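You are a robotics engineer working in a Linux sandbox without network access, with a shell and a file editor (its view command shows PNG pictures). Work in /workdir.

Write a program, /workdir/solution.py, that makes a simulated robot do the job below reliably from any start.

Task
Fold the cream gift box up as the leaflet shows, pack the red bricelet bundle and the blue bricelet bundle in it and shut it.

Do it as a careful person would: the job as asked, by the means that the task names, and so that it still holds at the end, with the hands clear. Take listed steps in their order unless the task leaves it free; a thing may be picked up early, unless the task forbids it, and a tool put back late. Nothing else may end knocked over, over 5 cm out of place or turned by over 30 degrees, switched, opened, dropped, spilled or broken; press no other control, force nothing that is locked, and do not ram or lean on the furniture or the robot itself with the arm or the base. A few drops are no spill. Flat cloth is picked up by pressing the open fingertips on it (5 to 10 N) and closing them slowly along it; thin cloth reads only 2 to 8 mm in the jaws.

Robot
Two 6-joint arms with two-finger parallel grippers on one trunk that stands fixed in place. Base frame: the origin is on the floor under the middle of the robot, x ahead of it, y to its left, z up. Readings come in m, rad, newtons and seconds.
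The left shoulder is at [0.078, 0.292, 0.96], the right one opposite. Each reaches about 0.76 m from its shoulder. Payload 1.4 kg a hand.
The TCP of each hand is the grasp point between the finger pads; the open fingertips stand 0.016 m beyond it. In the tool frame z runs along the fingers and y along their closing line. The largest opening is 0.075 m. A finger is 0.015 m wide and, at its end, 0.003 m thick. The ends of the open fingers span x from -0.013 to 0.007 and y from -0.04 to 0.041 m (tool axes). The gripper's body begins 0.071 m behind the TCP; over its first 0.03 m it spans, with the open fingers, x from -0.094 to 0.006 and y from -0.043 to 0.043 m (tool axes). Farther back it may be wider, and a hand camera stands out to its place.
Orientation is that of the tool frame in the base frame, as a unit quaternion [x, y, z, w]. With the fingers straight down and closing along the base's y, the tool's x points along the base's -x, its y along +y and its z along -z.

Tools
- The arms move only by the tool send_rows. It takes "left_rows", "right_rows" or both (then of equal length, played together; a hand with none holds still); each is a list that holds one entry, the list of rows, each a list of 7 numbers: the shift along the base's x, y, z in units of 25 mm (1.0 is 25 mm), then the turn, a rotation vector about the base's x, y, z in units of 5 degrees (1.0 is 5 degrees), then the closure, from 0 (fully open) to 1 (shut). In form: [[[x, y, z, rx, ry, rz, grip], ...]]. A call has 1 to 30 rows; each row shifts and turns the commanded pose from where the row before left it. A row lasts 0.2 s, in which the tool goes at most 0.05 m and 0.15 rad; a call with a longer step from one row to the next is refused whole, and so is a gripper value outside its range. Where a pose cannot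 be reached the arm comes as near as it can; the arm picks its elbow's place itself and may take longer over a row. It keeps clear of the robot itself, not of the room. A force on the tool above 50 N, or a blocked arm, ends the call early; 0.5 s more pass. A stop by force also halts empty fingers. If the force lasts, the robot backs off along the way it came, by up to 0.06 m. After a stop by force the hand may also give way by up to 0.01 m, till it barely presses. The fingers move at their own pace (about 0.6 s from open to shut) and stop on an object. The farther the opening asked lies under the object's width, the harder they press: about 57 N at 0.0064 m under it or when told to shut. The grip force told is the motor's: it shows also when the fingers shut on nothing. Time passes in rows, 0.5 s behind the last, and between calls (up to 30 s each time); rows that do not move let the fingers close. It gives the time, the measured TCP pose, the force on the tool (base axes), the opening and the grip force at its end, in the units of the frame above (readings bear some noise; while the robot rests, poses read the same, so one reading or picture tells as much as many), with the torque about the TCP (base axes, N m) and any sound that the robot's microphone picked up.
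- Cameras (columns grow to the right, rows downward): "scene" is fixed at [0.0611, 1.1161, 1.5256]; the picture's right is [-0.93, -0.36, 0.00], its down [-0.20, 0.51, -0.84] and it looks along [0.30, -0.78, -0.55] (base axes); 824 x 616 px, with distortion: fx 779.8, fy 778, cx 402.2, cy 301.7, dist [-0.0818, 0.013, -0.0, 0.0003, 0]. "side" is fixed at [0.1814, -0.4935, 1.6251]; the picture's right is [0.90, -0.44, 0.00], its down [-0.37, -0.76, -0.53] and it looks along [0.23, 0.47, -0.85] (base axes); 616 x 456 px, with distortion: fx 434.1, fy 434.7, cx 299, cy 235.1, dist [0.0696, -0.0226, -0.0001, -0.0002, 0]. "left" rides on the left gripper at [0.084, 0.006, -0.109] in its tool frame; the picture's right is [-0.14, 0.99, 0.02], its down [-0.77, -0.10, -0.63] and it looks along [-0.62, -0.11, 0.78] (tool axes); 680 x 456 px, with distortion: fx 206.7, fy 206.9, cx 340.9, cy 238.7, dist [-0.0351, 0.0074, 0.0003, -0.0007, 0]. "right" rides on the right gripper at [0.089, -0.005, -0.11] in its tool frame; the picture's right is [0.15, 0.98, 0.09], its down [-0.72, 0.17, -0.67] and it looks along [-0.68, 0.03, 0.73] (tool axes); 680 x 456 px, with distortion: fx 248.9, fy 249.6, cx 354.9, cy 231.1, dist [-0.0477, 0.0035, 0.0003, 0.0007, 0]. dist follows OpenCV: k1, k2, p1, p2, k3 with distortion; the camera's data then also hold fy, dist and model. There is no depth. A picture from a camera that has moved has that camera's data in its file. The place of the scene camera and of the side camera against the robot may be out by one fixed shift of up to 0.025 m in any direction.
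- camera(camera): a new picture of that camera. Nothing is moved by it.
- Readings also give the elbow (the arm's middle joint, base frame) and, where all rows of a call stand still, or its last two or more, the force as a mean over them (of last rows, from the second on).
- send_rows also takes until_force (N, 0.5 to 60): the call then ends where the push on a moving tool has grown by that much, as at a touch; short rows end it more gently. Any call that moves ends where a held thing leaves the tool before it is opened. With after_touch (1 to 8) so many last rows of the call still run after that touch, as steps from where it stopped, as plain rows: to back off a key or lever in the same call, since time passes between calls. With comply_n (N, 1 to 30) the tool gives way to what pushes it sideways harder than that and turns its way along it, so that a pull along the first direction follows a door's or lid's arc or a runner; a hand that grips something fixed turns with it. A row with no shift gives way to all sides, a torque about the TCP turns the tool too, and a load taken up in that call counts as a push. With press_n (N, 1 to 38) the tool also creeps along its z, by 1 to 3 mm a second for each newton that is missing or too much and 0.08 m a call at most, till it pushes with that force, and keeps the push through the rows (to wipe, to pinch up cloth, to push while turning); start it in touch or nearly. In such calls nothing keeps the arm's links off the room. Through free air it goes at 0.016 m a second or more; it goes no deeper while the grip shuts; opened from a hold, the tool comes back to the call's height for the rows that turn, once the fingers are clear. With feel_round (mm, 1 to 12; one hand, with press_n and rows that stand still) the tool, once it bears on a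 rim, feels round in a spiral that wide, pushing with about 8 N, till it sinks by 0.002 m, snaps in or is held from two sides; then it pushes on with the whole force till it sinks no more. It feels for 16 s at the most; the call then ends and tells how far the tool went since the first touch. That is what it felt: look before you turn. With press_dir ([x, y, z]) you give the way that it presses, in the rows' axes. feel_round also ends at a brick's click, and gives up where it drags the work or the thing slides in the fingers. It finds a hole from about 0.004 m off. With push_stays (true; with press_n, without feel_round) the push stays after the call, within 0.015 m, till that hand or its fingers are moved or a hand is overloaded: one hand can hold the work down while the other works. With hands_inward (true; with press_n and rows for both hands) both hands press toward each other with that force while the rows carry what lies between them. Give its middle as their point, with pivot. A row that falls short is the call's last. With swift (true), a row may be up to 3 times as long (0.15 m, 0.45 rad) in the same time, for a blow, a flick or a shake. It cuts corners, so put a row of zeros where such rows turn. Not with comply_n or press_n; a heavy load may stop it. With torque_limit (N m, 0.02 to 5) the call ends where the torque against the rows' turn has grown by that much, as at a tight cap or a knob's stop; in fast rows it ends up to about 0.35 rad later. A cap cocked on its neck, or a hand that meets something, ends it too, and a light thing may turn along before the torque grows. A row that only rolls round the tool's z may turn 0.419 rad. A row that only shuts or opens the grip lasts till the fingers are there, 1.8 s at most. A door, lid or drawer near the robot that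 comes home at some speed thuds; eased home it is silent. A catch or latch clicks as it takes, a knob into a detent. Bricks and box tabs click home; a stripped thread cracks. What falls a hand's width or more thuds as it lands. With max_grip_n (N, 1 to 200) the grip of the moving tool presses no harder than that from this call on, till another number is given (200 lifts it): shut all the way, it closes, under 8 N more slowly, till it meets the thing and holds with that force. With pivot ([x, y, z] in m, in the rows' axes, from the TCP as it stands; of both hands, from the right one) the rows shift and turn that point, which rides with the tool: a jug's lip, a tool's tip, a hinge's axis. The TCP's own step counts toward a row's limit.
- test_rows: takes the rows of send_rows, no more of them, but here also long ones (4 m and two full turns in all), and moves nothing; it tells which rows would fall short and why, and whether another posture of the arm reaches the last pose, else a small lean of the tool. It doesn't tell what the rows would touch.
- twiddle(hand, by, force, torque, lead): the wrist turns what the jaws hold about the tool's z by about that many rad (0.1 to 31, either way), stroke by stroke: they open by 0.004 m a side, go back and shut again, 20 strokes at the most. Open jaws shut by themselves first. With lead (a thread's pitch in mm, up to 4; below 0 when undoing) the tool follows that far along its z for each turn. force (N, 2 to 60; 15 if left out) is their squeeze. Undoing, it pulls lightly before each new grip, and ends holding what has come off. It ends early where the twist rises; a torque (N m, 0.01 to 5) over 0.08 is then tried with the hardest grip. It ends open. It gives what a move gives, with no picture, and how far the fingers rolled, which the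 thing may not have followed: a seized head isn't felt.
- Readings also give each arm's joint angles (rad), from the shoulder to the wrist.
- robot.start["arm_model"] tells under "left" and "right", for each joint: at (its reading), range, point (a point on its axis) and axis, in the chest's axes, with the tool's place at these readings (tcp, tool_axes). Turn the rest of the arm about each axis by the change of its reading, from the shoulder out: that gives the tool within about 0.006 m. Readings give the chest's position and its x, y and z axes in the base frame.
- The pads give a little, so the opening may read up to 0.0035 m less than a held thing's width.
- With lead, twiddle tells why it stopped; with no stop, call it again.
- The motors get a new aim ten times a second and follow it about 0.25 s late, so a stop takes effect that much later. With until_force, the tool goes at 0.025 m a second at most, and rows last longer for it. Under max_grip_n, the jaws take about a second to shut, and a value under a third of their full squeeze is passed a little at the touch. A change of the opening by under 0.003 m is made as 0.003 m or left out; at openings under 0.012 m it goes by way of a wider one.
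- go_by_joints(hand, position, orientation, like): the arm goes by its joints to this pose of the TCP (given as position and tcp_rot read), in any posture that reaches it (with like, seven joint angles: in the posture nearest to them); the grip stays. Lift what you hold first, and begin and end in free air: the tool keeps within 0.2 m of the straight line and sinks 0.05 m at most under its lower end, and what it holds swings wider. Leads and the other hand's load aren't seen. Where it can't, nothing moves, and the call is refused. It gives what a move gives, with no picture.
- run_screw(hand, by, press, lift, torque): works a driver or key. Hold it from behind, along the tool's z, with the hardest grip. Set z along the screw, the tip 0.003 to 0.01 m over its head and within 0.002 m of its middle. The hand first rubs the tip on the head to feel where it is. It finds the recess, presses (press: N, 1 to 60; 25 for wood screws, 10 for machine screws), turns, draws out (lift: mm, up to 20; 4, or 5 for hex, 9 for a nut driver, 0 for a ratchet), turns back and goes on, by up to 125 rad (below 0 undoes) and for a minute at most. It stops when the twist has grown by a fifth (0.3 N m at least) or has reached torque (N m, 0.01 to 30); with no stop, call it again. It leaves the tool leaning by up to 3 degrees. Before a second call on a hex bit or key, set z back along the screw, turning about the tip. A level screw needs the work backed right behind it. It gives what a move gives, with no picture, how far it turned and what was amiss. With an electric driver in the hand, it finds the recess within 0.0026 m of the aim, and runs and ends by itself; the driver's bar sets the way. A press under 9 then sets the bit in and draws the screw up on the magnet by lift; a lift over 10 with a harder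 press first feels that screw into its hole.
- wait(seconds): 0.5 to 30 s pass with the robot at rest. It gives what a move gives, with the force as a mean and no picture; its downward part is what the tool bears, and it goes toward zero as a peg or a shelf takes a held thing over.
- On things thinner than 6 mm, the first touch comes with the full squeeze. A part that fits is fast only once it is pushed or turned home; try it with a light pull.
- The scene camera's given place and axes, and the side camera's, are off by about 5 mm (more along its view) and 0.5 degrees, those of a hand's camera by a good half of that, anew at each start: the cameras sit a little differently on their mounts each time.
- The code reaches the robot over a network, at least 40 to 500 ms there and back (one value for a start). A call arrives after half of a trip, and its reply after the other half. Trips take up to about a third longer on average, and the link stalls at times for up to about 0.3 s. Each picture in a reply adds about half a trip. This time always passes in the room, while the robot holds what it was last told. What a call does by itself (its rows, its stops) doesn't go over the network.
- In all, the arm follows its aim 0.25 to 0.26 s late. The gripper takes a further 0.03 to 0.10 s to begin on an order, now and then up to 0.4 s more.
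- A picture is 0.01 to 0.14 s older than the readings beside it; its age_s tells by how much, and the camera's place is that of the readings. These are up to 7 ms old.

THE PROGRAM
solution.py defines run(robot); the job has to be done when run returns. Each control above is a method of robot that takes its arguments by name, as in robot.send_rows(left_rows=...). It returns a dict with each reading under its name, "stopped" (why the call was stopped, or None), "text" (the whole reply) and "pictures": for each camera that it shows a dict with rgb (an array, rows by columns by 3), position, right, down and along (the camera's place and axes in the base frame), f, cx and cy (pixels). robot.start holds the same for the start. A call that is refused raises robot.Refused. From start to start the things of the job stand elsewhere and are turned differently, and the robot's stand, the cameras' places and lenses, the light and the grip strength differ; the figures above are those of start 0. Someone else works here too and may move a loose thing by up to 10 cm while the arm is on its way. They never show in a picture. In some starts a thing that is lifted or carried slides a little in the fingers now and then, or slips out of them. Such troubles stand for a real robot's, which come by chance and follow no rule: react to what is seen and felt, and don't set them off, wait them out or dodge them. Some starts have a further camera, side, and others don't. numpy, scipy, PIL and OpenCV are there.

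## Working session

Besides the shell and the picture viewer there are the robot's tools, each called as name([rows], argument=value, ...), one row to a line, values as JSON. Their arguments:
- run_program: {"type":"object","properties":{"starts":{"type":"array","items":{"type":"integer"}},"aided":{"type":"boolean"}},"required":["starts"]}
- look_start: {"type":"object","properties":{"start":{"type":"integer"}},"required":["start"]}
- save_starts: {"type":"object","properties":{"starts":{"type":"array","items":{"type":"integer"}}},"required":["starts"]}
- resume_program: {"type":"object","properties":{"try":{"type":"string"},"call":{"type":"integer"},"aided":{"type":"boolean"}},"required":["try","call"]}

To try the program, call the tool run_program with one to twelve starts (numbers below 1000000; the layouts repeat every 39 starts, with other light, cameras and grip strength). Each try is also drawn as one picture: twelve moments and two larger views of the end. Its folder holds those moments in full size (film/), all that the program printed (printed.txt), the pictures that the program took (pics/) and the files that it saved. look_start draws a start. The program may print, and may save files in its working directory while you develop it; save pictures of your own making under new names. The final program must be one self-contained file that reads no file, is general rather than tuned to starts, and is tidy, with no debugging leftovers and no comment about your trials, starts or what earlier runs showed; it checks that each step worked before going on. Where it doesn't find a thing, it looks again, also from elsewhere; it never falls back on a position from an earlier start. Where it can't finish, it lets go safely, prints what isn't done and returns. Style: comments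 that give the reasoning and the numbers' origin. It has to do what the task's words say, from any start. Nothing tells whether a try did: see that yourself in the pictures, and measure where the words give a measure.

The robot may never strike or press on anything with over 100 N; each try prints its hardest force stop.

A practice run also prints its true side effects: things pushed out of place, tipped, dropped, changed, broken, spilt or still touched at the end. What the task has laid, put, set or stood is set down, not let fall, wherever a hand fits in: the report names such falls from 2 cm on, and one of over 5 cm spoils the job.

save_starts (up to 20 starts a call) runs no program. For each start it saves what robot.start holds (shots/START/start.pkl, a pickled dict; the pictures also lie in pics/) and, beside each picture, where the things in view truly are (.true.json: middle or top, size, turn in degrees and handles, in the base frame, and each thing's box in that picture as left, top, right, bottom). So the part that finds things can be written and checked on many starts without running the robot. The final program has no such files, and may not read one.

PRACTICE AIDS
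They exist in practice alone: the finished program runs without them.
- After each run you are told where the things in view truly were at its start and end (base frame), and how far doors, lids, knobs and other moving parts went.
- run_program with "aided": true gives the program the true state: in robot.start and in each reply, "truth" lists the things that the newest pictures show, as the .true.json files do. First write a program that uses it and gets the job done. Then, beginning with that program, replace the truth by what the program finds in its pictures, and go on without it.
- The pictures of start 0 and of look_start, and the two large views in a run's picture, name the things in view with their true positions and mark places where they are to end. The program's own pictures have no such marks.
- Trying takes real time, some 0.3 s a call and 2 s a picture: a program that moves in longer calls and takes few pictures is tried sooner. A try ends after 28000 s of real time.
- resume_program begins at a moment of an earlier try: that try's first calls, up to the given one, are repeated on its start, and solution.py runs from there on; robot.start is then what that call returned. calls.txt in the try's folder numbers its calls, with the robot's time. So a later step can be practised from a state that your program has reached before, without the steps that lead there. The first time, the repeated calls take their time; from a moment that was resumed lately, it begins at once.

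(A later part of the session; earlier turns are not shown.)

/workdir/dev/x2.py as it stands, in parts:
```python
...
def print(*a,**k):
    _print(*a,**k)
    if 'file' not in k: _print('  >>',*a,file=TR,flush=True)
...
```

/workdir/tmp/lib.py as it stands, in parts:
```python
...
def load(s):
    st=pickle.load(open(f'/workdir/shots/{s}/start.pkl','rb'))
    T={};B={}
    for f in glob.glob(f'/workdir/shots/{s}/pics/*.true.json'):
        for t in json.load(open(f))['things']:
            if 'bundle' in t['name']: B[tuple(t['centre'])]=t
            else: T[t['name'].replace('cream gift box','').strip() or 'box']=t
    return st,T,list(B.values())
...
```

run_program(starts=[6,8,20,34,11,12,13,15], aided=true)

```text
start 6: the program ran to its end; ended at 1324 s after 665 calls; force stops 0; side effects: none; picture: runs/101_start6/film.png
truly, at the start (base frame, m): cream gift box middle [0.428, 0.039, 0.744], turned 150.0 degrees; bricelet bundle middle [0.291, 0.386, 0.755], turned 156.0 degrees; cream gift box inside top [0.427, 0.037, 0.745], turned 150.0 degrees; bricelet bundle middle [0.586, -0.176, 0.755], turned 22.0 degrees; cream gift box right front ear middle [0.395, 0.191, 0.744], turned to -0.0 degrees (shut 90.0, open 0.0); cream gift box right side middle [0.337, 0.092, 0.744], turned to 0.0 degrees (shut 90.0, open 0.0); cream gift box front wall middle [0.486, 0.137, 0.744], turned to -0.0 degrees (shut 90.0, open 0.0); cream gift box wall top middle [0.499, 0.161, 0.744], turned to -0.0 degrees (shut 90.0, open 0.0); cream gift box inner wall middle [0.513, 0.184, 0.744], turned to 0.0 degrees (shut 90.0, open 0.0); cream gift box lid flap middle [0.264, -0.243, 0.744], turned to 0.0 degrees (shut 90.0, open 0.0); cream gift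 box left lid wing middle [0.397, -0.204, 0.744], turned to 0.0 degrees (shut 90.0, open 0.0); cream gift box right back ear middle [0.28, -0.006, 0.744], turned to 0.0 degrees (shut 90.0, open 0.0); cream gift box lid middle [0.317, -0.153, 0.744], turned to 0.0 degrees (shut 90.0, open 0.0); cream gift box back wall middle [0.371, -0.06, 0.744], turned to -0.0 degrees (shut 90.0, open 0.0); cream gift box left front ear middle [0.577, 0.085, 0.744], turned to -0.0 degrees (shut 90.0, open 0.0); cream gift box left side middle [0.519, -0.014, 0.744], turned to 0.0 degrees (shut 90.0, open 0.0)
truly, at the end (base frame, m): cream gift box middle [0.403, 0.027, 0.744], turned -179.0 degrees; cream gift box wall top middle [0.402, 0.114, 0.793], turned to 79.8 degrees (shut 90.0, open 0.0); cream gift box front wall middle [0.402, 0.117, 0.768], turned to 89.5 degrees (shut 90.0, open 0.0); cream gift box inner wall middle [0.402, 0.11, 0.769], turned to 99.2 degrees (shut 90.0, open 0.0); cream gift box right back ear middle [0.351, -0.06, 0.768], turned to 89.5 degrees (shut 90.0, open 0.0); cream gift box back wall middle [0.405, -0.063, 0.768], turned to 87.5 degrees (shut 90.0, open 0.0); cream gift box left back ear middle [0.459, -0.059, 0.768], turned to 89.4 degrees (shut 90.0, open 0.0); cream gift box right side middle [0.322, 0.026, 0.768], turned to 90.5 degrees (shut 90.0, open 0.0); cream gift box right lid wing middle [0.33, 0.022, 0.771], turned to 99.1 degrees (shut 90.0, open 0.0)
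truly, parts that move: cream gift box right front ear turns from 90 (shut) to 0 (open) degrees: -0 at the start, -78.3 to 165 on the way, 89.6 at the end; cream gift box right side turns from 90 (shut) to 0 (open) degrees: 0 at the start, 0 to 160.8 on the way, 90.5 at the end; cream gift box front wall turns from 90 (shut) to 0 (open) degrees: -0 at the start, -0 to 90.7 on the way, 89.5 at the end; cream gift box wall top turns from 90 (shut) to 0 (open) degrees: -0 at the start, -0 to 98.6 on the way, 79.8 at the end; cream gift box inner wall turns from 90 (shut) to 0 (open) degrees: 0 at the start, 0 to 108.3 on the way, 99.2 at the end; cream gift box lid flap turns from 90 (shut) to 0 (open) degrees: 0 at the start, -47 to 111.8 on the way, 85.9 at the end; cream gift box left lid wing turns from 90 (shut) to 0 (open) degrees: 0 at the start, 0 to 172 on the way, 102 at the end; cream gift box right back ear turns from 90 (shut) to 0 (open) degrees: 0 at the start, -78.4 to 164.1 on the way, 89.5 at the end
   HEARD 377 click, click
the lid's far wing in: not yet as it should be
ALL DONE

start 8: the program ran to its end; ended at 1169 s after 570 calls; force stops 0; side effects: none; picture: runs/101_start8/film.png
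truly, at the start (base frame, m): cream gift box middle [0.372, -0.035, 0.751], turned -13.0 degrees; bricelet bundle middle [0.263, -0.371, 0.762], turned -84.0 degrees; cream gift box inside top [0.373, -0.034, 0.752], turned -13.0 degrees; bricelet bundle middle [0.394, 0.368, 0.762], turned 19.0 degrees; cream gift box front wall middle [0.347, -0.141, 0.751], turned to -0.0 degrees (shut 90.0, open 0.0); cream gift box wall top middle [0.341, -0.167, 0.751], turned to -0.0 degrees (shut 90.0, open 0.0); cream gift box left front ear middle [0.244, -0.12, 0.751], turned to -0.0 degrees (shut 90.0, open 0.0); cream gift box inner wall middle [0.335, -0.192, 0.751], turned to -0.0 degrees (shut 90.0, open 0.0); cream gift box left side middle [0.27, -0.011, 0.751], turned to 0.0 degrees (shut 90.0, open 0.0); cream gift box left back ear middle [0.295, 0.094, 0.751], turned to 0.0 degrees (shut 90.0, open 0.0); cream gift box right front ear middle [0.449, -0.169, 0.751], turned to -0.0 degrees (shut 90.0, open 0.0); cream gift box right side middle [0.475, -0.06, 0.751], turned to 0.0 degrees (shut 90.0, open 0.0); cream gift box left lid wing middle [0.329, 0.196, 0.751], turned to 0.0 degrees (shut 90.0, open 0.0); cream gift box back wall middle [0.398, 0.07, 0.751], turned to -0.0 degrees (shut 90.0, open 0.0); cream gift box lid middle [0.422, 0.171, 0.751], turned to 0.0 degrees (shut 90.0, open 0.0); cream gift box right back ear middle [0.5, 0.045, 0.751], turned to 0.0 degrees (shut 90.0, open 0.0)
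truly, at the end (base frame, m): cream gift box wall top middle [0.409, -0.093, 0.797], turned to 79.5 degrees (shut 90.0, open 0.0); cream gift box front wall middle [0.409, -0.096, 0.774], turned to 89.5 degrees (shut 90.0, open 0.0); cream gift box inner wall middle [0.409, -0.089, 0.775], turned to 99.4 degrees (shut 90.0, open 0.0); cream gift box lid flap middle [0.409, -0.085, 0.778], turned to 86.9 degrees (shut 90.0, open 0.0); cream gift box back wall middle [0.402, 0.077, 0.774], turned to 87.2 degrees (shut 90.0, open 0.0)
truly, parts that move: cream gift box front wall turns from 90 (shut) to 0 (open) degrees: -0 at the start, -0 to 90.8 on the way, 89.5 at the end; cream gift box wall top turns from 90 (shut) to 0 (open) degrees: -0 at the start, -0 to 98.7 on the way, 79.5 at the end; cream gift box left front ear turns from 90 (shut) to 0 (open) degrees: -0 at the start, -76.8 to 165.3 on the way, 89.6 at the end; cream gift box inner wall turns from 90 (shut) to 0 (open) degrees: -0 at the start, -0 to 111.2 on the way, 99.4 at the end; cream gift box left side turns from 90 (shut) to 0 (open) degrees: 0 at the start, 0 to 160.1 on the way, 90.4 at the end; cream gift box left back ear turns from 90 (shut) to 0 (open) degrees: 0 at the start, -76.6 to 165.4 on the way, 89.4 at the end; cream gift box right front ear turns from 90 (shut) to 0 (open) degrees: -0 at the start, -76.5 to 164.9 on the way, 89.6 at the end; cream gift box right side turns from 90 (shut) to 0 (open) degrees: 0 at the start, 0 to 160.1 on the way, 90.5 at the end
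   HEARD 297 click, click
ALL DONE

start 20: the program ran to its end; ended at 1502 s after 754 calls; force stops 0; side effects: none; picture: runs/101_start20/film.png
truly, at the start (base frame, m): cream gift box middle [0.368, 0.206, 0.736], turned -157.0 degrees; bricelet bundle middle [0.484, 0.497, 0.747], turned 114.0 degrees; cream gift box inside top [0.369, 0.204, 0.738], turned -157.0 degrees; bricelet bundle middle [0.614, -0.13, 0.747], turned 59.0 degrees; cream gift box inner wall middle [0.306, 0.353, 0.736], turned to 0.0 degrees (shut 90.0, open 0.0); cream gift box wall top middle [0.316, 0.329, 0.736], turned to -0.0 degrees (shut 90.0, open 0.0); cream gift box front wall middle [0.326, 0.306, 0.736], turned to -0.0 degrees (shut 90.0, open 0.0); cream gift box right front ear middle [0.234, 0.269, 0.736], turned to -0.0 degrees (shut 90.0, open 0.0); cream gift box lid flap middle [0.49, -0.081, 0.736], turned to 0.0 degrees (shut 90.0, open 0.0); cream gift box right lid wing middle [0.37, -0.028, 0.736], turned to 0.0 degrees (shut 90.0, open 0.0); cream gift box left front ear middle [0.416, 0.346, 0.736], turned to -0.0 degrees (shut 90.0, open 0.0)
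truly, at the end (base frame, m): cream gift box middle [0.367, 0.064, 0.736], turned 177.0 degrees; cream gift box inside top [0.367, 0.062, 0.738], turned 177.0 degrees; cream gift box wall top middle [0.371, 0.147, 0.781], turned to 79.5 degrees (shut 90.0, open 0.0); cream gift box front wall middle [0.371, 0.15, 0.759], turned to 89.5 degrees (shut 90.0, open 0.0); cream gift box inner wall middle [0.371, 0.143, 0.76], turned to 99.4 degrees (shut 90.0, open 0.0); cream gift box lid flap middle [0.371, 0.139, 0.761], turned to 86.3 degrees (shut 90.0, open 0.0); cream gift box right side middle [0.29, 0.068, 0.759], turned to 90.3 degrees (shut 90.0, open 0.0); cream gift box right lid wing middle [0.298, 0.063, 0.763], turned to 100.6 degrees (shut 90.0, open 0.0); cream gift box lid middle [0.366, 0.057, 0.78], turned to 93.2 degrees (shut 90.0, open 0.0); cream gift box left lid wing middle [0.436, 0.056, 0.763], turned to 99.3 degrees (shut 90.0, open 0.0); cream gift box left side middle [0.443, 0.06, 0.759], turned to 91.0 degrees (shut 90.0, open 0.0); leaflet middle [0.704, 0.29, 0.867], turned -72.0 degrees
truly, parts that move: cream gift box inner wall turns from 90 (shut) to 0 (open) degrees: 0 at the start, -0.9 to 110.2 on the way, 99.4 at the end; cream gift box wall top turns from 90 (shut) to 0 (open) degrees: -0 at the start, -0 to 98.6 on the way, 79.5 at the end; cream gift box front wall turns from 90 (shut) to 0 (open) degrees: -0 at the start, -0 to 90.8 on the way, 89.5 at the end; cream gift box right front ear turns from 90 (shut) to 0 (open) degrees: -0 at the start, -78.6 to 164.4 on the way, 89.6 at the end; cream gift box lid flap turns from 90 (shut) to 0 (open) degrees: 0 at the start, -47.2 to 115.1 on the way, 86.3 at the end; cream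 gift box right lid wing turns from 90 (shut) to 0 (open) degrees: 0 at the start, 0 to 172 on the way, 100.6 at the end; cream gift box left front ear turns from 90 (shut) to 0 (open) degrees: -0 at the start, -77.3 to 164.6 on the way, 89.6 at the end; cream gift box left side turns from 90 (shut) to 0 (open) degrees: 0 at the start, 0 to 160.4 on the way, 91 at the end
the front wall up: not yet as it should be
the front wall up: not yet as it should be
   HEARD 344 click, click
the lid's far wing in: the finger has lost the panel's edge
the lid's far wing in: the finger has lost the panel's edge
the lid's far wing in: the finger has lost the panel's edge
ALL DONE

start 34: the program ran to its end; ended at 1621 s after 785 calls; force stops 0; side effects: none; picture: runs/101_start34/film.png
truly, at the start (base frame, m): cream gift box middle [0.477, -0.126, 0.735], turned -25.0 degrees; bricelet bundle middle [0.599, -0.475, 0.746], turned -37.0 degrees; cream gift box inside top [0.478, -0.125, 0.736], turned -25.0 degrees; bricelet bundle middle [0.543, 0.279, 0.746], turned -138.0 degrees; cream gift box inner wall middle [0.412, -0.266, 0.735], turned to 0.0 degrees (shut 90.0, open 0.0); cream gift box wall top middle [0.423, -0.243, 0.735], turned to 0.0 degrees (shut 90.0, open 0.0); cream gift box left lid wing middle [0.483, 0.096, 0.735], turned to 0.0 degrees (shut 90.0, open 0.0); cream gift box front wall middle [0.434, -0.22, 0.735], turned to -0.0 degrees (shut 90.0, open 0.0); cream gift box lid flap middle [0.601, 0.141, 0.735], turned to 0.0 degrees (shut 90.0, open 0.0)
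truly, at the end (base frame, m): cream gift box middle [0.45, -0.003, 0.735], turned -7.0 degrees; cream gift box wall top middle [0.44, -0.08, 0.78], turned to 79.6 degrees (shut 90.0, open 0.0); cream gift box front wall middle [0.44, -0.083, 0.757], turned to 89.5 degrees (shut 90.0, open 0.0); cream gift box inner wall middle [0.441, -0.076, 0.759], turned to 99.4 degrees (shut 90.0, open 0.0); cream gift box back wall middle [0.461, 0.079, 0.757], turned to 87.3 degrees (shut 90.0, open 0.0)
truly, parts that move: cream gift box inner wall turns from 90 (shut) to 0 (open) degrees: 0 at the start, 0 to 114.5 on the way, 99.4 at the end; cream gift box wall top turns from 90 (shut) to 0 (open) degrees: 0 at the start, 0 to 98.6 on the way, 79.6 at the end; cream gift box left lid wing turns from 90 (shut) to 0 (open) degrees: 0 at the start, 0 to 172 on the way, 98.9 at the end; cream gift box front wall turns from 90 (shut) to 0 (open) degrees: -0 at the start, -0 to 90.8 on the way, 89.5 at the end; cream gift box lid flap turns from 90 (shut) to 0 (open) degrees: 0 at the start, -45.9 to 113.9 on the way, 85.3 at the end; cream gift box left front ear turns from 90 (shut) to 0 (open) degrees: -0 at the start, -78.8 to 165.3 on the way, 89.6 at the end; cream gift box right front ear turns from 90 (shut) to 0 (open) degrees: -0 at the start, -77.2 to 163.3 on the way, 89.6 at the end; cream gift box left side turns from 90 (shut) to 0 (open) degrees: 0 at the start, 0 to 162.7 on the way, 90.2 at the end
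   HEARD 405 click, click
ALL DONE

start 11: the program ran to its end; ended at 1447 s after 633 calls; force stops 0; side effects: none; picture: runs/101_start11/film.png
truly, at the start (base frame, m): cream gift box middle [0.385, -0.006, 0.745], turned 19.0 degrees; bricelet bundle middle [0.35, -0.387, 0.756], turned -10.0 degrees; cream gift box inside top [0.384, -0.004, 0.746], turned 19.0 degrees; bricelet bundle middle [0.462, 0.348, 0.756], turned -135.0 degrees; cream gift box lid middle [0.318, 0.186, 0.745], turned to -0.0 degrees (shut 90.0, open 0.0); cream gift box left front ear middle [0.327, -0.136, 0.745], turned to -0.0 degrees (shut 90.0, open 0.0); cream gift box back wall middle [0.35, 0.093, 0.745], turned to -0.0 degrees (shut 90.0, open 0.0); cream gift box left lid wing middle [0.234, 0.16, 0.745], turned to 0.0 degrees (shut 90.0, open 0.0); cream gift box left back ear middle [0.259, 0.06, 0.745], turned to 0.0 degrees (shut 90.0, open 0.0); cream gift box inner wall middle [0.437, -0.154, 0.745], turned to 0.0 degrees (shut 90.0, open 0.0); cream gift box wall top middle [0.428, -0.129, 0.745], turned to -0.0 degrees (shut 90.0, open 0.0); cream gift box front wall middle [0.419, -0.104, 0.745], turned to -0.0 degrees (shut 90.0, open 0.0); cream gift box right lid wing middle [0.399, 0.218, 0.745], turned to 0.0 degrees (shut 90.0, open 0.0); cream gift box right back ear middle [0.442, 0.124, 0.745], turned to 0.0 degrees (shut 90.0, open 0.0); cream gift box lid flap middle [0.286, 0.275, 0.745], turned to 0.0 degrees (shut 90.0, open 0.0); cream gift box left side middle [0.293, -0.038, 0.745], turned to -0.0 degrees (shut 90.0, open 0.0)
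truly, at the end (base frame, m): cream gift box middle [0.393, -0.027, 0.745], turned 2.0 degrees; bricelet bundle middle [0.422, -0.022, 0.759], turned 91.0 degrees; cream gift box inside top [0.393, -0.026, 0.746], turned 2.0 degrees; bricelet bundle middle [0.363, -0.019, 0.759], turned 90.0 degrees; cream gift box wall top middle [0.396, -0.105, 0.792], turned to 80.4 degrees (shut 90.0, open 0.0); cream gift box left front ear middle [0.349, -0.106, 0.768], turned to 89.6 degrees (shut 90.0, open 0.0); cream gift box front wall middle [0.396, -0.108, 0.769], turned to 89.5 degrees (shut 90.0, open 0.0); cream gift box inner wall middle [0.396, -0.101, 0.77], turned to 98.7 degrees (shut 90.0, open 0.0); cream gift box lid flap middle [0.396, -0.096, 0.766], turned to 84.7 degrees (shut 90.0, open 0.0); cream gift box right front ear middle [0.443, -0.103, 0.768], turned to 89.6 degrees (shut 90.0, open 0.0); cream gift box left back ear middle [0.343, 0.049, 0.768], turned to 89.4 degrees (shut 90.0, open 0.0); cream gift box back wall middle [0.39, 0.054, 0.768], turned to 87.5 degrees (shut 90.0, open 0.0); cream gift box left side middle [0.319, -0.03, 0.768], turned to 90.3 degrees (shut 90.0, open 0.0); cream gift box left lid wing middle [0.327, -0.025, 0.771], turned to 99.8 degrees (shut 90.0, open 0.0); cream gift box lid middle [0.393, -0.02, 0.788], turned to 95.0 degrees (shut 90.0, open 0.0)
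truly, parts that move: cream gift box lid turns from 90 (shut) to 0 (open) degrees: -0 at the start, -1.4 to 95 on the way, 95 at the end; cream gift box left front ear turns from 90 (shut) to 0 (open) degrees: -0 at the start, -77.5 to 164.9 on the way, 89.6 at the end; cream gift box back wall turns from 90 (shut) to 0 (open) degrees: -0 at the start, -1.4 to 90.6 on the way, 87.5 at the end; cream gift box left lid wing turns from 90 (shut) to 0 (open) degrees: 0 at the start, 0 to 172 on the way, 99.8 at the end; cream gift box left back ear turns from 90 (shut) to 0 (open) degrees: 0 at the start, -77.4 to 165 on the way, 89.4 at the end; cream gift box inner wall turns from 90 (shut) to 0 (open) degrees: 0 at the start, 0 to 108.1 on the way, 98.7 at the end; cream gift box wall top turns from 90 (shut) to 0 (open) degrees: -0 at the start, -0.1 to 98.5 on the way, 80.4 at the end; cream gift box front wall turns from 90 (shut) to 0 (open) degrees: -0 at the start, -0 to 90.8 on the way, 89.5 at the end
   HEARD 360 click, click
the lid's near wing in: the finger has lost the panel's edge
ALL DONE

start 12: the program ran to its end; ended at 1297 s after 578 calls; force stops 0; side effects: none; picture: runs/101_start12/film.png
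truly, at the start (base frame, m): cream gift box middle [0.456, 0.023, 0.75], turned 4.0 degrees; bricelet bundle middle [0.434, 0.488, 0.761], turned 99.0 degrees; cream gift box inside top [0.456, 0.024, 0.752], turned 4.0 degrees; bricelet bundle middle [0.65, -0.177, 0.761], turned -147.0 degrees; cream gift box left lid wing middle [0.347, 0.227, 0.75], turned to 0.0 degrees (shut 90.0, open 0.0); cream gift box lid middle [0.441, 0.231, 0.75], turned to 0.0 degrees (shut 90.0, open 0.0); cream gift box left back ear middle [0.345, 0.122, 0.75], turned to 0.0 degrees (shut 90.0, open 0.0); cream gift box lid flap middle [0.434, 0.328, 0.75], turned to 0.0 degrees (shut 90.0, open 0.0); cream gift box back wall middle [0.448, 0.13, 0.75], turned to -0.0 degrees (shut 90.0, open 0.0); cream gift box right lid wing middle [0.534, 0.241, 0.75], turned to 0.0 degrees (shut 90.0, open 0.0); cream gift box left side middle [0.353, 0.015, 0.75], turned to 0.0 degrees (shut 90.0, open 0.0); cream gift box right back ear middle [0.551, 0.137, 0.75], turned to 0.0 degrees (shut 90.0, open 0.0); cream gift box right side middle [0.559, 0.03, 0.75], turned to 0.0 degrees (shut 90.0, open 0.0); cream gift box left front ear middle [0.361, -0.094, 0.75], turned to -0.0 degrees (shut 90.0, open 0.0); cream gift box front wall middle [0.464, -0.084, 0.75], turned to -0.0 degrees (shut 90.0, open 0.0); cream gift box inner wall middle [0.468, -0.136, 0.75], turned to 0.0 degrees (shut 90.0, open 0.0)
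truly, at the end (base frame, m): cream gift box wall top middle [0.43, -0.091, 0.796], turned to 79.9 degrees (shut 90.0, open 0.0); cream gift box front wall middle [0.431, -0.094, 0.773], turned to 89.5 degrees (shut 90.0, open 0.0); cream gift box inner wall middle [0.43, -0.087, 0.775], turned to 99.1 degrees (shut 90.0, open 0.0); cream gift box lid flap middle [0.43, -0.083, 0.775], turned to 86.1 degrees (shut 90.0, open 0.0); cream gift box back wall middle [0.419, 0.075, 0.773], turned to 87.3 degrees (shut 90.0, open 0.0)
truly, parts that move: cream gift box left lid wing turns from 90 (shut) to 0 (open) degrees: 0 at the start, 0 to 172 on the way, 99.4 at the end; cream gift box lid turns from 90 (shut) to 0 (open) degrees: 0 at the start, -1.6 to 93.5 on the way, 93.5 at the end; cream gift box left back ear turns from 90 (shut) to 0 (open) degrees: 0 at the start, -78.7 to 165.2 on the way, 89.4 at the end; cream gift box lid flap turns from 90 (shut) to 0 (open) degrees: 0 at the start, -46.9 to 111.1 on the way, 86.1 at the end; cream gift box back wall turns from 90 (shut) to 0 (open) degrees: -0 at the start, -2.9 to 90.7 on the way, 87.3 at the end; cream gift box right lid wing turns from 90 (shut) to 0 (open) degrees: 0 at the start, 0 to 172 on the way, 99.4 at the end; cream gift box left side turns from 90 (shut) to 0 (open) degrees: 0 at the start, 0 to 160.9 on the way, 90 at the end; cream gift box right back ear turns from 90 (shut) to 0 (open) degrees: 0 at the start, -77.1 to 164.8 on the way, 89.4 at the end
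   HEARD 317 click, click
ALL DONE

start 13: the program ran to its end; ended at 1265 s after 576 calls; force stops 0; side effects: none; picture: runs/101_start13/film.png
truly, at the start (base frame, m): cream gift box middle [0.447, -0.053, 0.746], turned 19.0 degrees; bricelet bundle middle [0.299, 0.455, 0.757], turned -103.0 degrees; cream gift box inside top [0.446, -0.052, 0.747], turned 19.0 degrees; bricelet bundle middle [0.389, -0.306, 0.757], turned 120.0 degrees; cream gift box lid flap middle [0.349, 0.233, 0.746], turned to 0.0 degrees (shut 90.0, open 0.0); cream gift box left front ear middle [0.381, -0.192, 0.746], turned to -0.0 degrees (shut 90.0, open 0.0); cream gift box lid middle [0.38, 0.142, 0.746], turned to 0.0 degrees (shut 90.0, open 0.0); cream gift box left lid wing middle [0.288, 0.114, 0.746], turned to 0.0 degrees (shut 90.0, open 0.0); cream gift box right lid wing middle [0.471, 0.177, 0.746], turned to 0.0 degrees (shut 90.0, open 0.0); cream gift box inner wall middle [0.498, -0.202, 0.746], turned to 0.0 degrees (shut 90.0, open 0.0); cream gift box wall top middle [0.49, -0.178, 0.746], turned to -0.0 degrees (shut 90.0, open 0.0)
truly, at the end (base frame, m): cream gift box middle [0.397, -0.033, 0.746], turned 3.0 degrees; bricelet bundle middle [0.362, -0.032, 0.76], turned 93.0 degrees; bricelet bundle middle [0.427, -0.022, 0.76], turned -86.0 degrees; cream gift box left front ear middle [0.347, -0.116, 0.769], turned to 89.6 degrees (shut 90.0, open 0.0); cream gift box wall top middle [0.401, -0.113, 0.792], turned to 84.3 degrees (shut 90.0, open 0.0); cream gift box front wall middle [0.401, -0.116, 0.769], turned to 89.4 degrees (shut 90.0, open 0.0); cream gift box lid flap middle [0.4, -0.105, 0.777], turned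 to 87.9 degrees (shut 90.0, open 0.0); cream gift box inner wall middle [0.401, -0.109, 0.77], turned to 94.7 degrees (shut 90.0, open 0.0); cream gift box back wall middle [0.392, 0.051, 0.769], turned to 87.1 degrees (shut 90.0, open 0.0); cream gift box left side middle [0.313, -0.038, 0.769], turned to 90.2 degrees (shut 90.0, open 0.0); cream gift box left lid wing middle [0.32, -0.033, 0.776], turned to 99.4 degrees (shut 90.0, open 0.0); cream gift box lid middle [0.396, -0.026, 0.793], turned to 91.3 degrees (shut 90.0, open 0.0); cream gift box right back ear middle [0.45, 0.05, 0.768], turned to 89.4 degrees (shut 90.0, open 0.0)
truly, parts that move: cream gift box lid flap turns from 90 (shut) to 0 (open) degrees: 0 at the start, -47.6 to 107.3 on the way, 87.9 at the end; cream gift box left front ear turns from 90 (shut) to 0 (open) degrees: -0 at the start, -78.9 to 164.7 on the way, 89.6 at the end; cream gift box lid turns from 90 (shut) to 0 (open) degrees: 0 at the start, -1.6 to 91.3 on the way, 91.3 at the end; cream gift box left lid wing turns from 90 (shut) to 0 (open) degrees: 0 at the start, 0 to 172 on the way, 99.4 at the end; cream gift box right lid wing turns from 90 (shut) to 0 (open) degrees: 0 at the start, 0 to 172 on the way, 100.4 at the end; cream gift box inner wall turns from 90 (shut) to 0 (open) degrees: 0 at the start, 0 to 114.3 on the way, 94.7 at the end; cream gift box wall top turns from 90 (shut) to 0 (open) degrees: -0 at the start, -0 to 98.7 on the way, 84.3 at the end; cream gift box front wall turns from 90 (shut) to 0 (open) degrees: -0 at the start, -0 to 90.8 on the way, 89.4 at the end
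   HEARD 328 click, click
ALL DONE

start 15: the program ran to its end; ended at 1365 s after 658 calls; force stops 0; side effects: none; picture: runs/101_start15/film.png
truly, at the start (base frame, m): cream gift box middle [0.394, -0.182, 0.75], turned 15.0 degrees; bricelet bundle middle [0.523, 0.233, 0.761], turned -124.0 degrees; cream gift box inside top [0.394, -0.18, 0.751], turned 15.0 degrees; bricelet bundle middle [0.364, -0.457, 0.761], turned -21.0 degrees; cream gift box left front ear middle [0.312, -0.326, 0.75], turned to -0.0 degrees (shut 90.0, open 0.0); cream gift box lid flap middle [0.309, 0.143, 0.75], turned to 0.0 degrees (shut 90.0, open 0.0); cream gift box inner wall middle [0.439, -0.353, 0.75], turned to -0.0 degrees (shut 90.0, open 0.0); cream gift box wall top middle [0.432, -0.324, 0.75], turned to -0.0 degrees (shut 90.0, open 0.0); cream gift box front wall middle [0.424, -0.295, 0.75], turned to -0.0 degrees (shut 90.0, open 0.0); cream gift box left side middle [0.281, -0.211, 0.75], turned to 0.0 degrees (shut 90.0, open 0.0); cream gift box right lid wing middle [0.438, 0.07, 0.75], turned to 0.0 degrees (shut 90.0, open 0.0); cream gift box lid middle [0.336, 0.04, 0.75], turned to -0.0 degrees (shut 90.0, open 0.0); cream gift box left lid wing middle [0.232, 0.016, 0.75], turned to 0.0 degrees (shut 90.0, open 0.0)
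truly, at the end (base frame, m): cream gift box wall top middle [0.419, -0.129, 0.804], turned to 80.3 degrees (shut 90.0, open 0.0); cream gift box front wall middle [0.419, -0.132, 0.777], turned to 89.6 degrees (shut 90.0, open 0.0); cream gift box inner wall middle [0.419, -0.125, 0.778], turned to 98.8 degrees (shut 90.0, open 0.0); cream gift box lid flap middle [0.419, -0.12, 0.777], turned to 86.4 degrees (shut 90.0, open 0.0); cream gift box left side middle [0.328, -0.043, 0.777], turned to 90.2 degrees (shut 90.0, open 0.0); cream gift box left lid wing middle [0.335, -0.039, 0.78], turned to 96.5 degrees (shut 90.0, open 0.0); cream gift box lid middle [0.417, -0.035, 0.801], turned to 93.4 degrees (shut 90.0, open 0.0); cream gift box back wall middle [0.416, 0.05, 0.777], turned to 87.7 degrees (shut 90.0, open 0.0)
truly, parts that move: cream gift box left front ear turns from 90 (shut) to 0 (open) degrees: -0 at the start, -75.9 to 164.8 on the way, 89.6 at the end; cream gift box lid flap turns from 90 (shut) to 0 (open) degrees: 0 at the start, -46.1 to 106.5 on the way, 86.4 at the end; cream gift box inner wall turns from 90 (shut) to 0 (open) degrees: -0 at the start, -0 to 111.5 on the way, 98.8 at the end; cream gift box wall top turns from 90 (shut) to 0 (open) degrees: -0 at the start, -0 to 98.4 on the way, 80.3 at the end; cream gift box front wall turns from 90 (shut) to 0 (open) degrees: -0 at the start, -0 to 90.6 on the way, 89.6 at the end; cream gift box left side turns from 90 (shut) to 0 (open) degrees: 0 at the start, 0 to 160.2 on the way, 90.2 at the end; cream gift box right lid wing turns from 90 (shut) to 0 (open) degrees: 0 at the start, 0 to 170.4 on the way, 97 at the end; cream gift box lid turns from 90 (shut) to 0 (open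) degrees: -0 at the start, -2.2 to 93.4 on the way, 93.4 at the end
   HEARD 386 click, click
ALL DONE
```

```bash
cd /workdir; cp -r src src_101; python3 tmp/sum.py 101 | sed -E 's/ (n|f)(FE|BE)-?[0-9]+(\/-?[0-9]+)?//g; s/\[([0-9]+)#[0-9]+\]/[\1]/g'
```

```text
101_start11 147,161,47 148,161 0,0,0 0,0,0 [0] grip48.4 . . s29 s43 nW96/94 [1] grip48.4 . . s29 s49 fW96/93 nW92 [2] . [3] . [4] . [5] . [6] grip48.5 . . front48/48 rim54/51 [7] fixresume slip14 click slip22 . [8] back9/10 lid0 flap16/18 [9] flap54/53 [10] s139 !!LOST nG2 s27 s44 nG98/100 [11] . s30 s46 fG90/100 nG110 [12] grip48.4 packed-1,-2 . [13] grip48.2 packed1,3 . [14] back90 lid96 flap90 !!>> ALL DONE 
101_start12 162,169,46 161,168 1,-1,-1 3,-1,2 [0] s31 s48 nW96/93 [1] . s29 s43 fW90/94 nW96 [2] . [3] . [4] . [5] . [6] . front48/48 rim54/52 [7] fixresume slip14 slip22 click slip28 . [8] back3/9 lid6 flap18/19 [9] flap58/58 [10] s31 s45 nG104/100 [11] . s28 s45 fG106/100 nG102 [12] grip48.6 packed-3,6 . [13] grip49.8 packed0,4 . [14] back90 lid93 flap90 !!>> ALL DONE 
101_start13 167,166,46 168,166 2,-1,0 1,-2,0 [0] s28 s44 nW96/94 [1] grip48.6 . . . s29 s48 fW92/94 nW94 [2] . [3] . [4] . [5] . [6] front50/47 rim51/50 [7] slip14 slip22 slip28 slip33 click rim . [8] back6/9 lid3 flap14/17 [9] flap58/59 [10] s29 s42 nG100/100 [11] . s27 s42 fG108/101 nG110 [12] grip48.6 packed0,-1 . [13] grip48.6 packed-2,3 . [14] back90 lid88 flap90 !!>> ALL DONE 
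101_start15 179,179,54 179,180 2,1,0 0,1,2 [0] grip48.6 . . s30 s42 nW94/92 [1] grip48.2 . . s28 s45 fW92/92 nW94 [2] . [3] . [4] . [5] . [6] . . . front48/49 rim54/51 [7] fixresume slip14 click slip22 . [8] back3/7 lid3/-2 flap14/18 [9] flap50/58 [10] s33 s46 nG100/98 [11] . . s37 s49 fG106 nG102 [12] grip48.2 packed-2,3 . [13] grip49 packed0,-6 . [14] back90 lid93 flap90 !!>> ALL DONE 
101_start20 151,172,46 153,173 5,-2,-1 7,-2,3 [0] . . s33 s42 nW94/93 [1] s27 s46 fW88/93 nW94 [2] . [3] . [4] . [5] . [6] front72/50 rim3/49 !!NY front70 rim6 front14/40 rim72/39 !!NY front16 rim72 [7] fixresume slip14 click slip22 . [8] back6/10 lid3 flap14/18 [9] flap48/54 [10] s35 s43 nG102/100 [11] . s179 !!LOST fG0 nG102 s182 !!LOST fG0 nG102 d2,-5,0 fixresume s168 fixresume !!LOST fG0 nG72 d2,-8,0 . s30 s52 fG108/100 nG72 [10] grip48.6 . d3,-7,0 nG106/101 [12] . grip48.6 packed-1,-3 d2,-5,-0 [13] grip49.6 packed2,0 d3,-5,-0 [14] back90 lid92 flap90 !!>> ALL DONE 
101_start34 152,161,45 152,162 2,0,0 2,-2,1 [0] grip48.7 . . . s33 s42 nW94/93 [1] . s32 s49 fW94/93 nW82 [0] . . . [2] . . [3] . [4] . [5] . [6] front48/48 rim51/50 [7] fixresume fixresume slip14 slip22 click slip28 . [8] back3/9 lid6 flap16/18 [9] flap56/55 [10] grip48.4 . . . s29 s50 nG110 d-1,-5,-1 [11] . . s31 s56 fG102/100 nG102 [12] . . . grip48.4 packed-6,5 . [13] grip48.4 packed0,3 . [14] back90 lid96 flap60 !!>> ALL DONE 
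101_start6 162,179,49 162,179 3,1,0 -2,-2,-1 [0] grip48.9 . . s29 s48 nW94/93 [1] grip48.6 . . s29 s43 fW92/93 nW94 [2] . [3] . [4] . [5] . [6] grip48.6 . . front44/47 rim57/49 [7] fixresume slip14 slip22 click slip28 . [8] back12/9 lid-6 flap18/18 [9] flap50/52 [10] s28 s47 nG102/100 [11] . s30 s42 fG84/99 nG100 !!NY fG82 nG100 fG86/103 nG100 [12] grip48.3 packed-1,1 . [13] grip48.3 packed-2,1 . [14] back90 lid94 flap90 !!>> ALL DONE 
101_start8 165,171,46 166,172 1,-3,0 0,1,-1 [0] . . s28 s42 nW96/92 [1] s29 s53 fW96/93 nW94 [2] . [3] . [4] . [5] . [6] front48/50 rim54/49 [7] fixresume slip14 slip22 click slip28 . [8] back9/8 lid-3 flap20/17 [9] flap66/62 [10] s27 s42 nG100/100 [11] grip48.3 . . s27 s44 fG92/100 nG102 [12] grip48.5 packed-3,-4 . [13] grip48.5 packed4,4 . [14] back90 lid96 flap60 !!>> ALL DONE 
```

```bash
cd /workdir && sed -n '/== 11/,/== 12/p' runs/101_start20/trace.txt | cut -c1-120; n=$(grep "== 11" runs/101_start20/trace.txt | head -1| sed 's/.*#//'); python3 tmp/lv2.py 101_start20 $((n+15)) $((n+28)) | cut -c1-130
```

```text
== 11 the lid's far wing in #444
#458 look q0.35 393,23,-1 | back=1 | d2,-4,-0
#464 scoop 1.44 179 0 -2 |  | d3,-1,-0 t2 | -42,201,-12 18,237,16
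  >> the lid's far wing in: the finger has lost the panel's edge
#475 look q0.36 394,23,-2 fG~0 nG~102 |  | d2,-4,-1
#481 scoop 1.58 182 0 -2 |  | d3,2,0 t3 | -43,202,-12 13,235,12
  >> the lid's far wing in: the finger has lost the panel's edge
#492 look q0.37 396,21,-3 fG~0 nG~102 |  | d2,-5,0
#502 fix resume | back=3 | d3,-3,-1 t1 | -37,207,7 113,234,0
#503 scoop 4.16 168 9.89 1.2 | nG=63 | d51,-6,3 t2 | 31,197,-4 -80,230,30
#504 fix resume | nG=68 | d55,-6,4 t1 | 33,205,6 117,232,94
  >> the lid's far wing in: the finger has lost the panel's edge
#508 fix step 7.73 |  | d44,-10,0 | 3,197,115 120,232,119
#509 fix step 2.04 |  | d44,-10,0 | 1,178,109 120,232,119
#513 fix step 9.51 |  | d44,-10,0 | 2,-94,148 0,202,141
#518 look q0.30 438,21,-3 fG~0 nG~72 |  | d2,-8,0
#532 look q0.31 398,23,-2 | back=1 | d3,-4,0
#550 scoop 0.764 30 24.3 6 | fG=26 | d3,-3,0 t1 | -34,202,-6 96,235,10
#565 scoop 0.806 52.3 40.6 4.4 | fG=52 | d3,-3,0 t1 | -39,200,-11 90,234,20
#578 pressed 167 0.629 | fG=172 | d3,-3,0 t1 | -42,200,-12 49,235,1
#587 look q0.35 398,22,-2 fG~108 nG~72 | fG=100 | d2,-4,0
== 10 the lid's near wing in #587
#587 aside 472,532 89.1 |  | d2,-4,0 | 0,-93,142 -2,200,142
#592 close 3,2 |  | d2,-4,0 | 65,-483,80 -87,447,217
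#594 grip 48.6 |  | d2,-4,0 | 62,-480,4 -87,447,217
#597 above 48.6 |  | d2,-4,0 | 62,-514,21 -87,447,217
#598 down 48.6 |  | d2,-4,0 | 60,-512,5 -87,447,217
#607 look q0.35 397,22,-2 |  | d3,-4,0
#621 look q0.32 401,241,-2 |  | d3,-7,0
#632 pressed 176 0.473 | nG=172 fG=153 | d16,-1,-2 t1 | 11,205,-4 -52,243,0
#641 look q0.37 414,239,-3 nG~106 | nG=101 fG=100 | d3,-4,-1
== 12 the red bundle packed #641
#459 t921 box 0,0,0 |l -15,-84,139 w0 F-4,-2,-1 |r 120,239,17 74,233,23 w47 F0,0,2 | iw=99 wt=80 fw=89 rfe=90 lf=54 rlw=100 lfe=90
#460 t924 box 0,0,0 |l -41,212,15 w0 F-2,-3,3 |r 120,239,17 74,233,23 w47 F-1,-1,2 |  
#461 t928 box 1,3,0 t2 |l -48,203,-12 w0 F-3,-3,26 |r 119,236,17 73,230,23 w47 F0,0,2 | bw=2 
#462 t930 box 1,3,0 t2 |l -48,203,-12 w0 F-1,-2,26 |r 120,235,15 73,229,21 w47 F-8,0,13 |  
#463 t934 box 1,3,0 t2 |l -46,202,-12 w0 F-5,-3,29 |r 32,238,11 -11,231,30 w47 F3,1,0 |  
#464 t935 box 1,3,0 t2 |l -45,202,-12 w0 F-7,-4,28 |r 16,237,16 -26,230,37 w47 F5,1,-1 |  
#465 t937 box 1,3,0 t2 |l -50,205,-12 w0 F-1,-1,27 |r 120,234,99 73,228,105 w47 F-4,0,-2 |  
#466 t941 box 1,3,0 t2 |l -43,211,4 w0 F-3,-4,4 |r 119,235,97 72,229,103 w47 F6,-1,0 |  
#467 t943 box 1,3,0 t2 |l -43,211,4 w0 F-4,-5,3 |r 119,236,102 45,227,111 w75 F6,0,0 |  
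#468 t946 box 1,1,-1 |l -46,209,120 w0 F4,4,-3 |r 125,235,124 51,228,133 w75 F-2,1,-2 |  
#469 t949 box 1,1,-1 |l -8,-88,140 w0 F5,3,0 |r 125,236,124 51,228,133 w75 F0,1,-2 |  
#470 t951 box 1,1,-1 |l -8,-88,140 w0 F5,4,1 |r 3,205,144 w0 F5,-1,0 |  
#471 t952 box 1,1,-1 |l -8,-88,140 w0 F5,3,0 |r 3,205,144 w0 F5,-2,0 |  
```

```bash
cd /workdir && python3 - <<'E'
import pickle,numpy as np,glob,cv2
L=pickle.load(open('runs/101_start20/log.pkl','rb'))
T={}
for e in L[:470]:
    for t in e[2].get('truth',[]):
        if 'gift' not in t['name']: T[t['name'],round(t['centre'][1],1)]=(t['centre'],t.get('size'))
print(T)
for n in (459,461,462,463,495,496,497,498,536,537,538): r=L[n][2]; print(n,r['right_position'],r['right_joint angles'],r['right_wrist_force'],r['right_wrist_torque'],r['left_position'])
E
python3 tmp/lv2.py 101_start20 495 504 | cut -c1-110; python3 tmp/lv2.py 101_start20 535 540 | cut -c1-110
```

```text
{('bricelet bundle', 0.5): ([0.484, 0.497, 0.747], [0.116, 0.049, 0.025]), ('bricelet bundle', -0.1): ([0.614, -0.13, 0.747], [0.116, 0.049, 0.025]), ('leaflet', 0.3): ([0.704, 0.29, 0.867], [0.42, 0.193, 0.265]), ('lid', 0.8): ([0.696, 0.793, 0.837], [0.078, 0.078, 0.017]), ('tea tin', 0.8): ([0.696, 0.793, 0.788], [0.07, 0.07, 0.108]), ('bricelet bundle', -0.2): ([0.545, -0.168, 0.747], [0.116, 0.049, 0.025])}
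459 [0.486, -0.2199, 0.7744] [0.112, 0.89, 0.0, 1.372, 0.909, 1.136, -1.271] [-0.2, 0.4, 2.3] [-0.07, 0.01, -0.04] [0.383, 0.1099, 0.893]
461 [0.486, -0.2198, 0.7744] [0.112, 0.89, 0.0, 1.372, 0.909, 1.136, -1.271] [0.0, 0.3, 2.5] [-0.03, 0.08, -0.05] [0.3381, -0.174, 0.7399]
462 [0.4866, -0.2193, 0.7719] [0.106, 0.894, 0.0, 1.379, 0.895, 1.117, -1.278] [-8.3, -0.2, 13.3] [0.02, -0.4, -0.01] [0.3382, -0.1741, 0.7398]
463 [0.4045, -0.2193, 0.7741] [0.122, 0.852, 0.0, 1.511, 1.065, 1.101, -1.244] [3.4, -0.9, 0.1] [-0.05, -0.11, 0.02] [0.3399, -0.1734, 0.7396]
495 [0.4793, -0.2238, 0.7729] [0.105, 0.866, 0.0, 1.426, 0.874, 1.138, -1.253] [-0.8, -0.3, 1.7] [-0.05, 0.03, 0.0] [0.3339, -0.1766, 0.74]
496 [0.4785, -0.225, 0.7535] [0.101, 0.906, 0.0, 1.433, 0.834, 1.136, -1.255] [-1.6, 2.0, 4.6] [-0.08, -0.07, -0.04] [0.3338, -0.1767, 0.7399]
497 [0.4656, -0.2222, 0.7533] [0.108, 0.86, 0.0, 1.525, 0.782, 1.129, -1.258] [9.8, -1.4, 0.9] [-0.02, -0.11, -0.04] [0.3357, -0.1759, 0.7398]
498 [0.4649, -0.2221, 0.7539] [0.108, 0.859, 0.0, 1.525, 0.787, 1.127, -1.258] [12.2, -2.0, -3.2] [-0.01, -0.32, -0.06] [0.3374, -0.1756, 0.7398]
536 [0.4832, -0.2234, 0.7538] [0.106, 0.939, 0.0, 1.37, 0.887, 1.141, -1.276] [0.3, -0.6, 5.2] [-0.02, -0.07, -0.03] [0.3414, -0.1731, 0.7404]
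537 [0.4719, -0.2206, 0.7536] [0.113, 0.892, 0.0, 1.463, 0.829, 1.133, -1.274] [10.6, -1.3, 2.1] [-0.13, -0.35, 0.0] [0.3442, -0.172, 0.7401]
538 [0.471, -0.2202, 0.754] [0.113, 0.89, 0.0, 1.464, 0.831, 1.133, -1.276] [9.8, -1.8, -1.1] [0.01, -0.3, -0.07] [0.3452, -0.1722, 0.7416]
#495 t997 box 0,0,0 t3 |l -51,205,-12 w0 F0,0,26 |r 115,237,16 68,231,22 w47 F-1,0,2 | iw=99 wt=80 fw=89 rfe=9
#496 t1000 box 0,0,0 t3 |l -51,205,-12 w0 F-2,0,27 |r 114,238,-4 67,232,3 w47 F-2,-2,5 |  
#497 t1004 box 0,0,0 t3 |l -49,204,-12 w0 F-5,-2,28 |r 101,236,-4 54,230,3 w48 F10,1,1 |  
#498 t1004 box 0,0,0 t3 |l -47,204,-12 w0 F-6,-3,28 |r 100,236,-3 53,230,3 w48 F12,1,-3 |  
#499 t1006 box 0,0,0 t3 |l -44,205,-9 w0 F-11,-3,29 |r 99,235,-2 51,230,5 w49 F14,0,-4 | llw=3 
#500 t1007 box 0,0,0 t3 |l -41,206,-6 w0 F-12,-4,28 |r 96,236,-1 48,230,7 w49 F13,3,-3 | llw=7 
#501 t1008 box 0,0,0 t3 |l -39,206,-4 w0 F-18,-6,29 |r 95,236,0 47,230,8 w49 F20,2,-4 | llw=9 
#502 t1009 box 1,-1,-1 t1 |l -37,211,7 w0 F0,1,1 |r 113,235,0 66,231,4 w47 F2,0,0 | llw=1 stopped in row 2 (ri
#503 t1014 box 49,-5,3 t2 |l -31,202,-4 w0 F-10,-2,21 |r -143,229,29 -173,217,65 w47 F0,1,2 | rlw=63 
#504 t1017 box 53,-4,4 t1 |l -38,209,6 w0 F-4,-7,4 |r 45,241,94 -1,232,102 w47 F3,0,0 | rlw=68 stopped in row 
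#535 t1092 box 0,0,0 t1 |l -48,204,-11 w0 F0,-1,25 |r 112,242,12 65,236,19 w47 F0,-1,1 | iw=99 wt=80 fw=89 rfe
#536 t1094 box 0,0,0 t1 |l -48,204,-12 w0 F1,0,24 |r 112,242,-4 65,236,3 w47 F0,1,5 |  
#537 t1099 box 0,0,0 t1 |l -46,203,-12 w0 F-4,-1,27 |r 101,239,-4 54,234,3 w48 F11,1,2 |  
#538 t1100 box 0,0,0 t1 |l -45,203,-10 w0 F-5,-1,28 |r 100,239,-3 53,233,3 w48 F10,2,-1 |  
#539 t1101 box 0,0,0 t1 |l -43,203,-10 w0 F-8,-3,28 |r 100,239,-3 52,233,4 w49 F12,2,-2 |  
#540 t1102 box 0,0,0 t1 |l -41,204,-8 w0 F-10,-6,28 |r 99,239,-3 51,233,4 w49 F12,1,-1 | llw=2 
```

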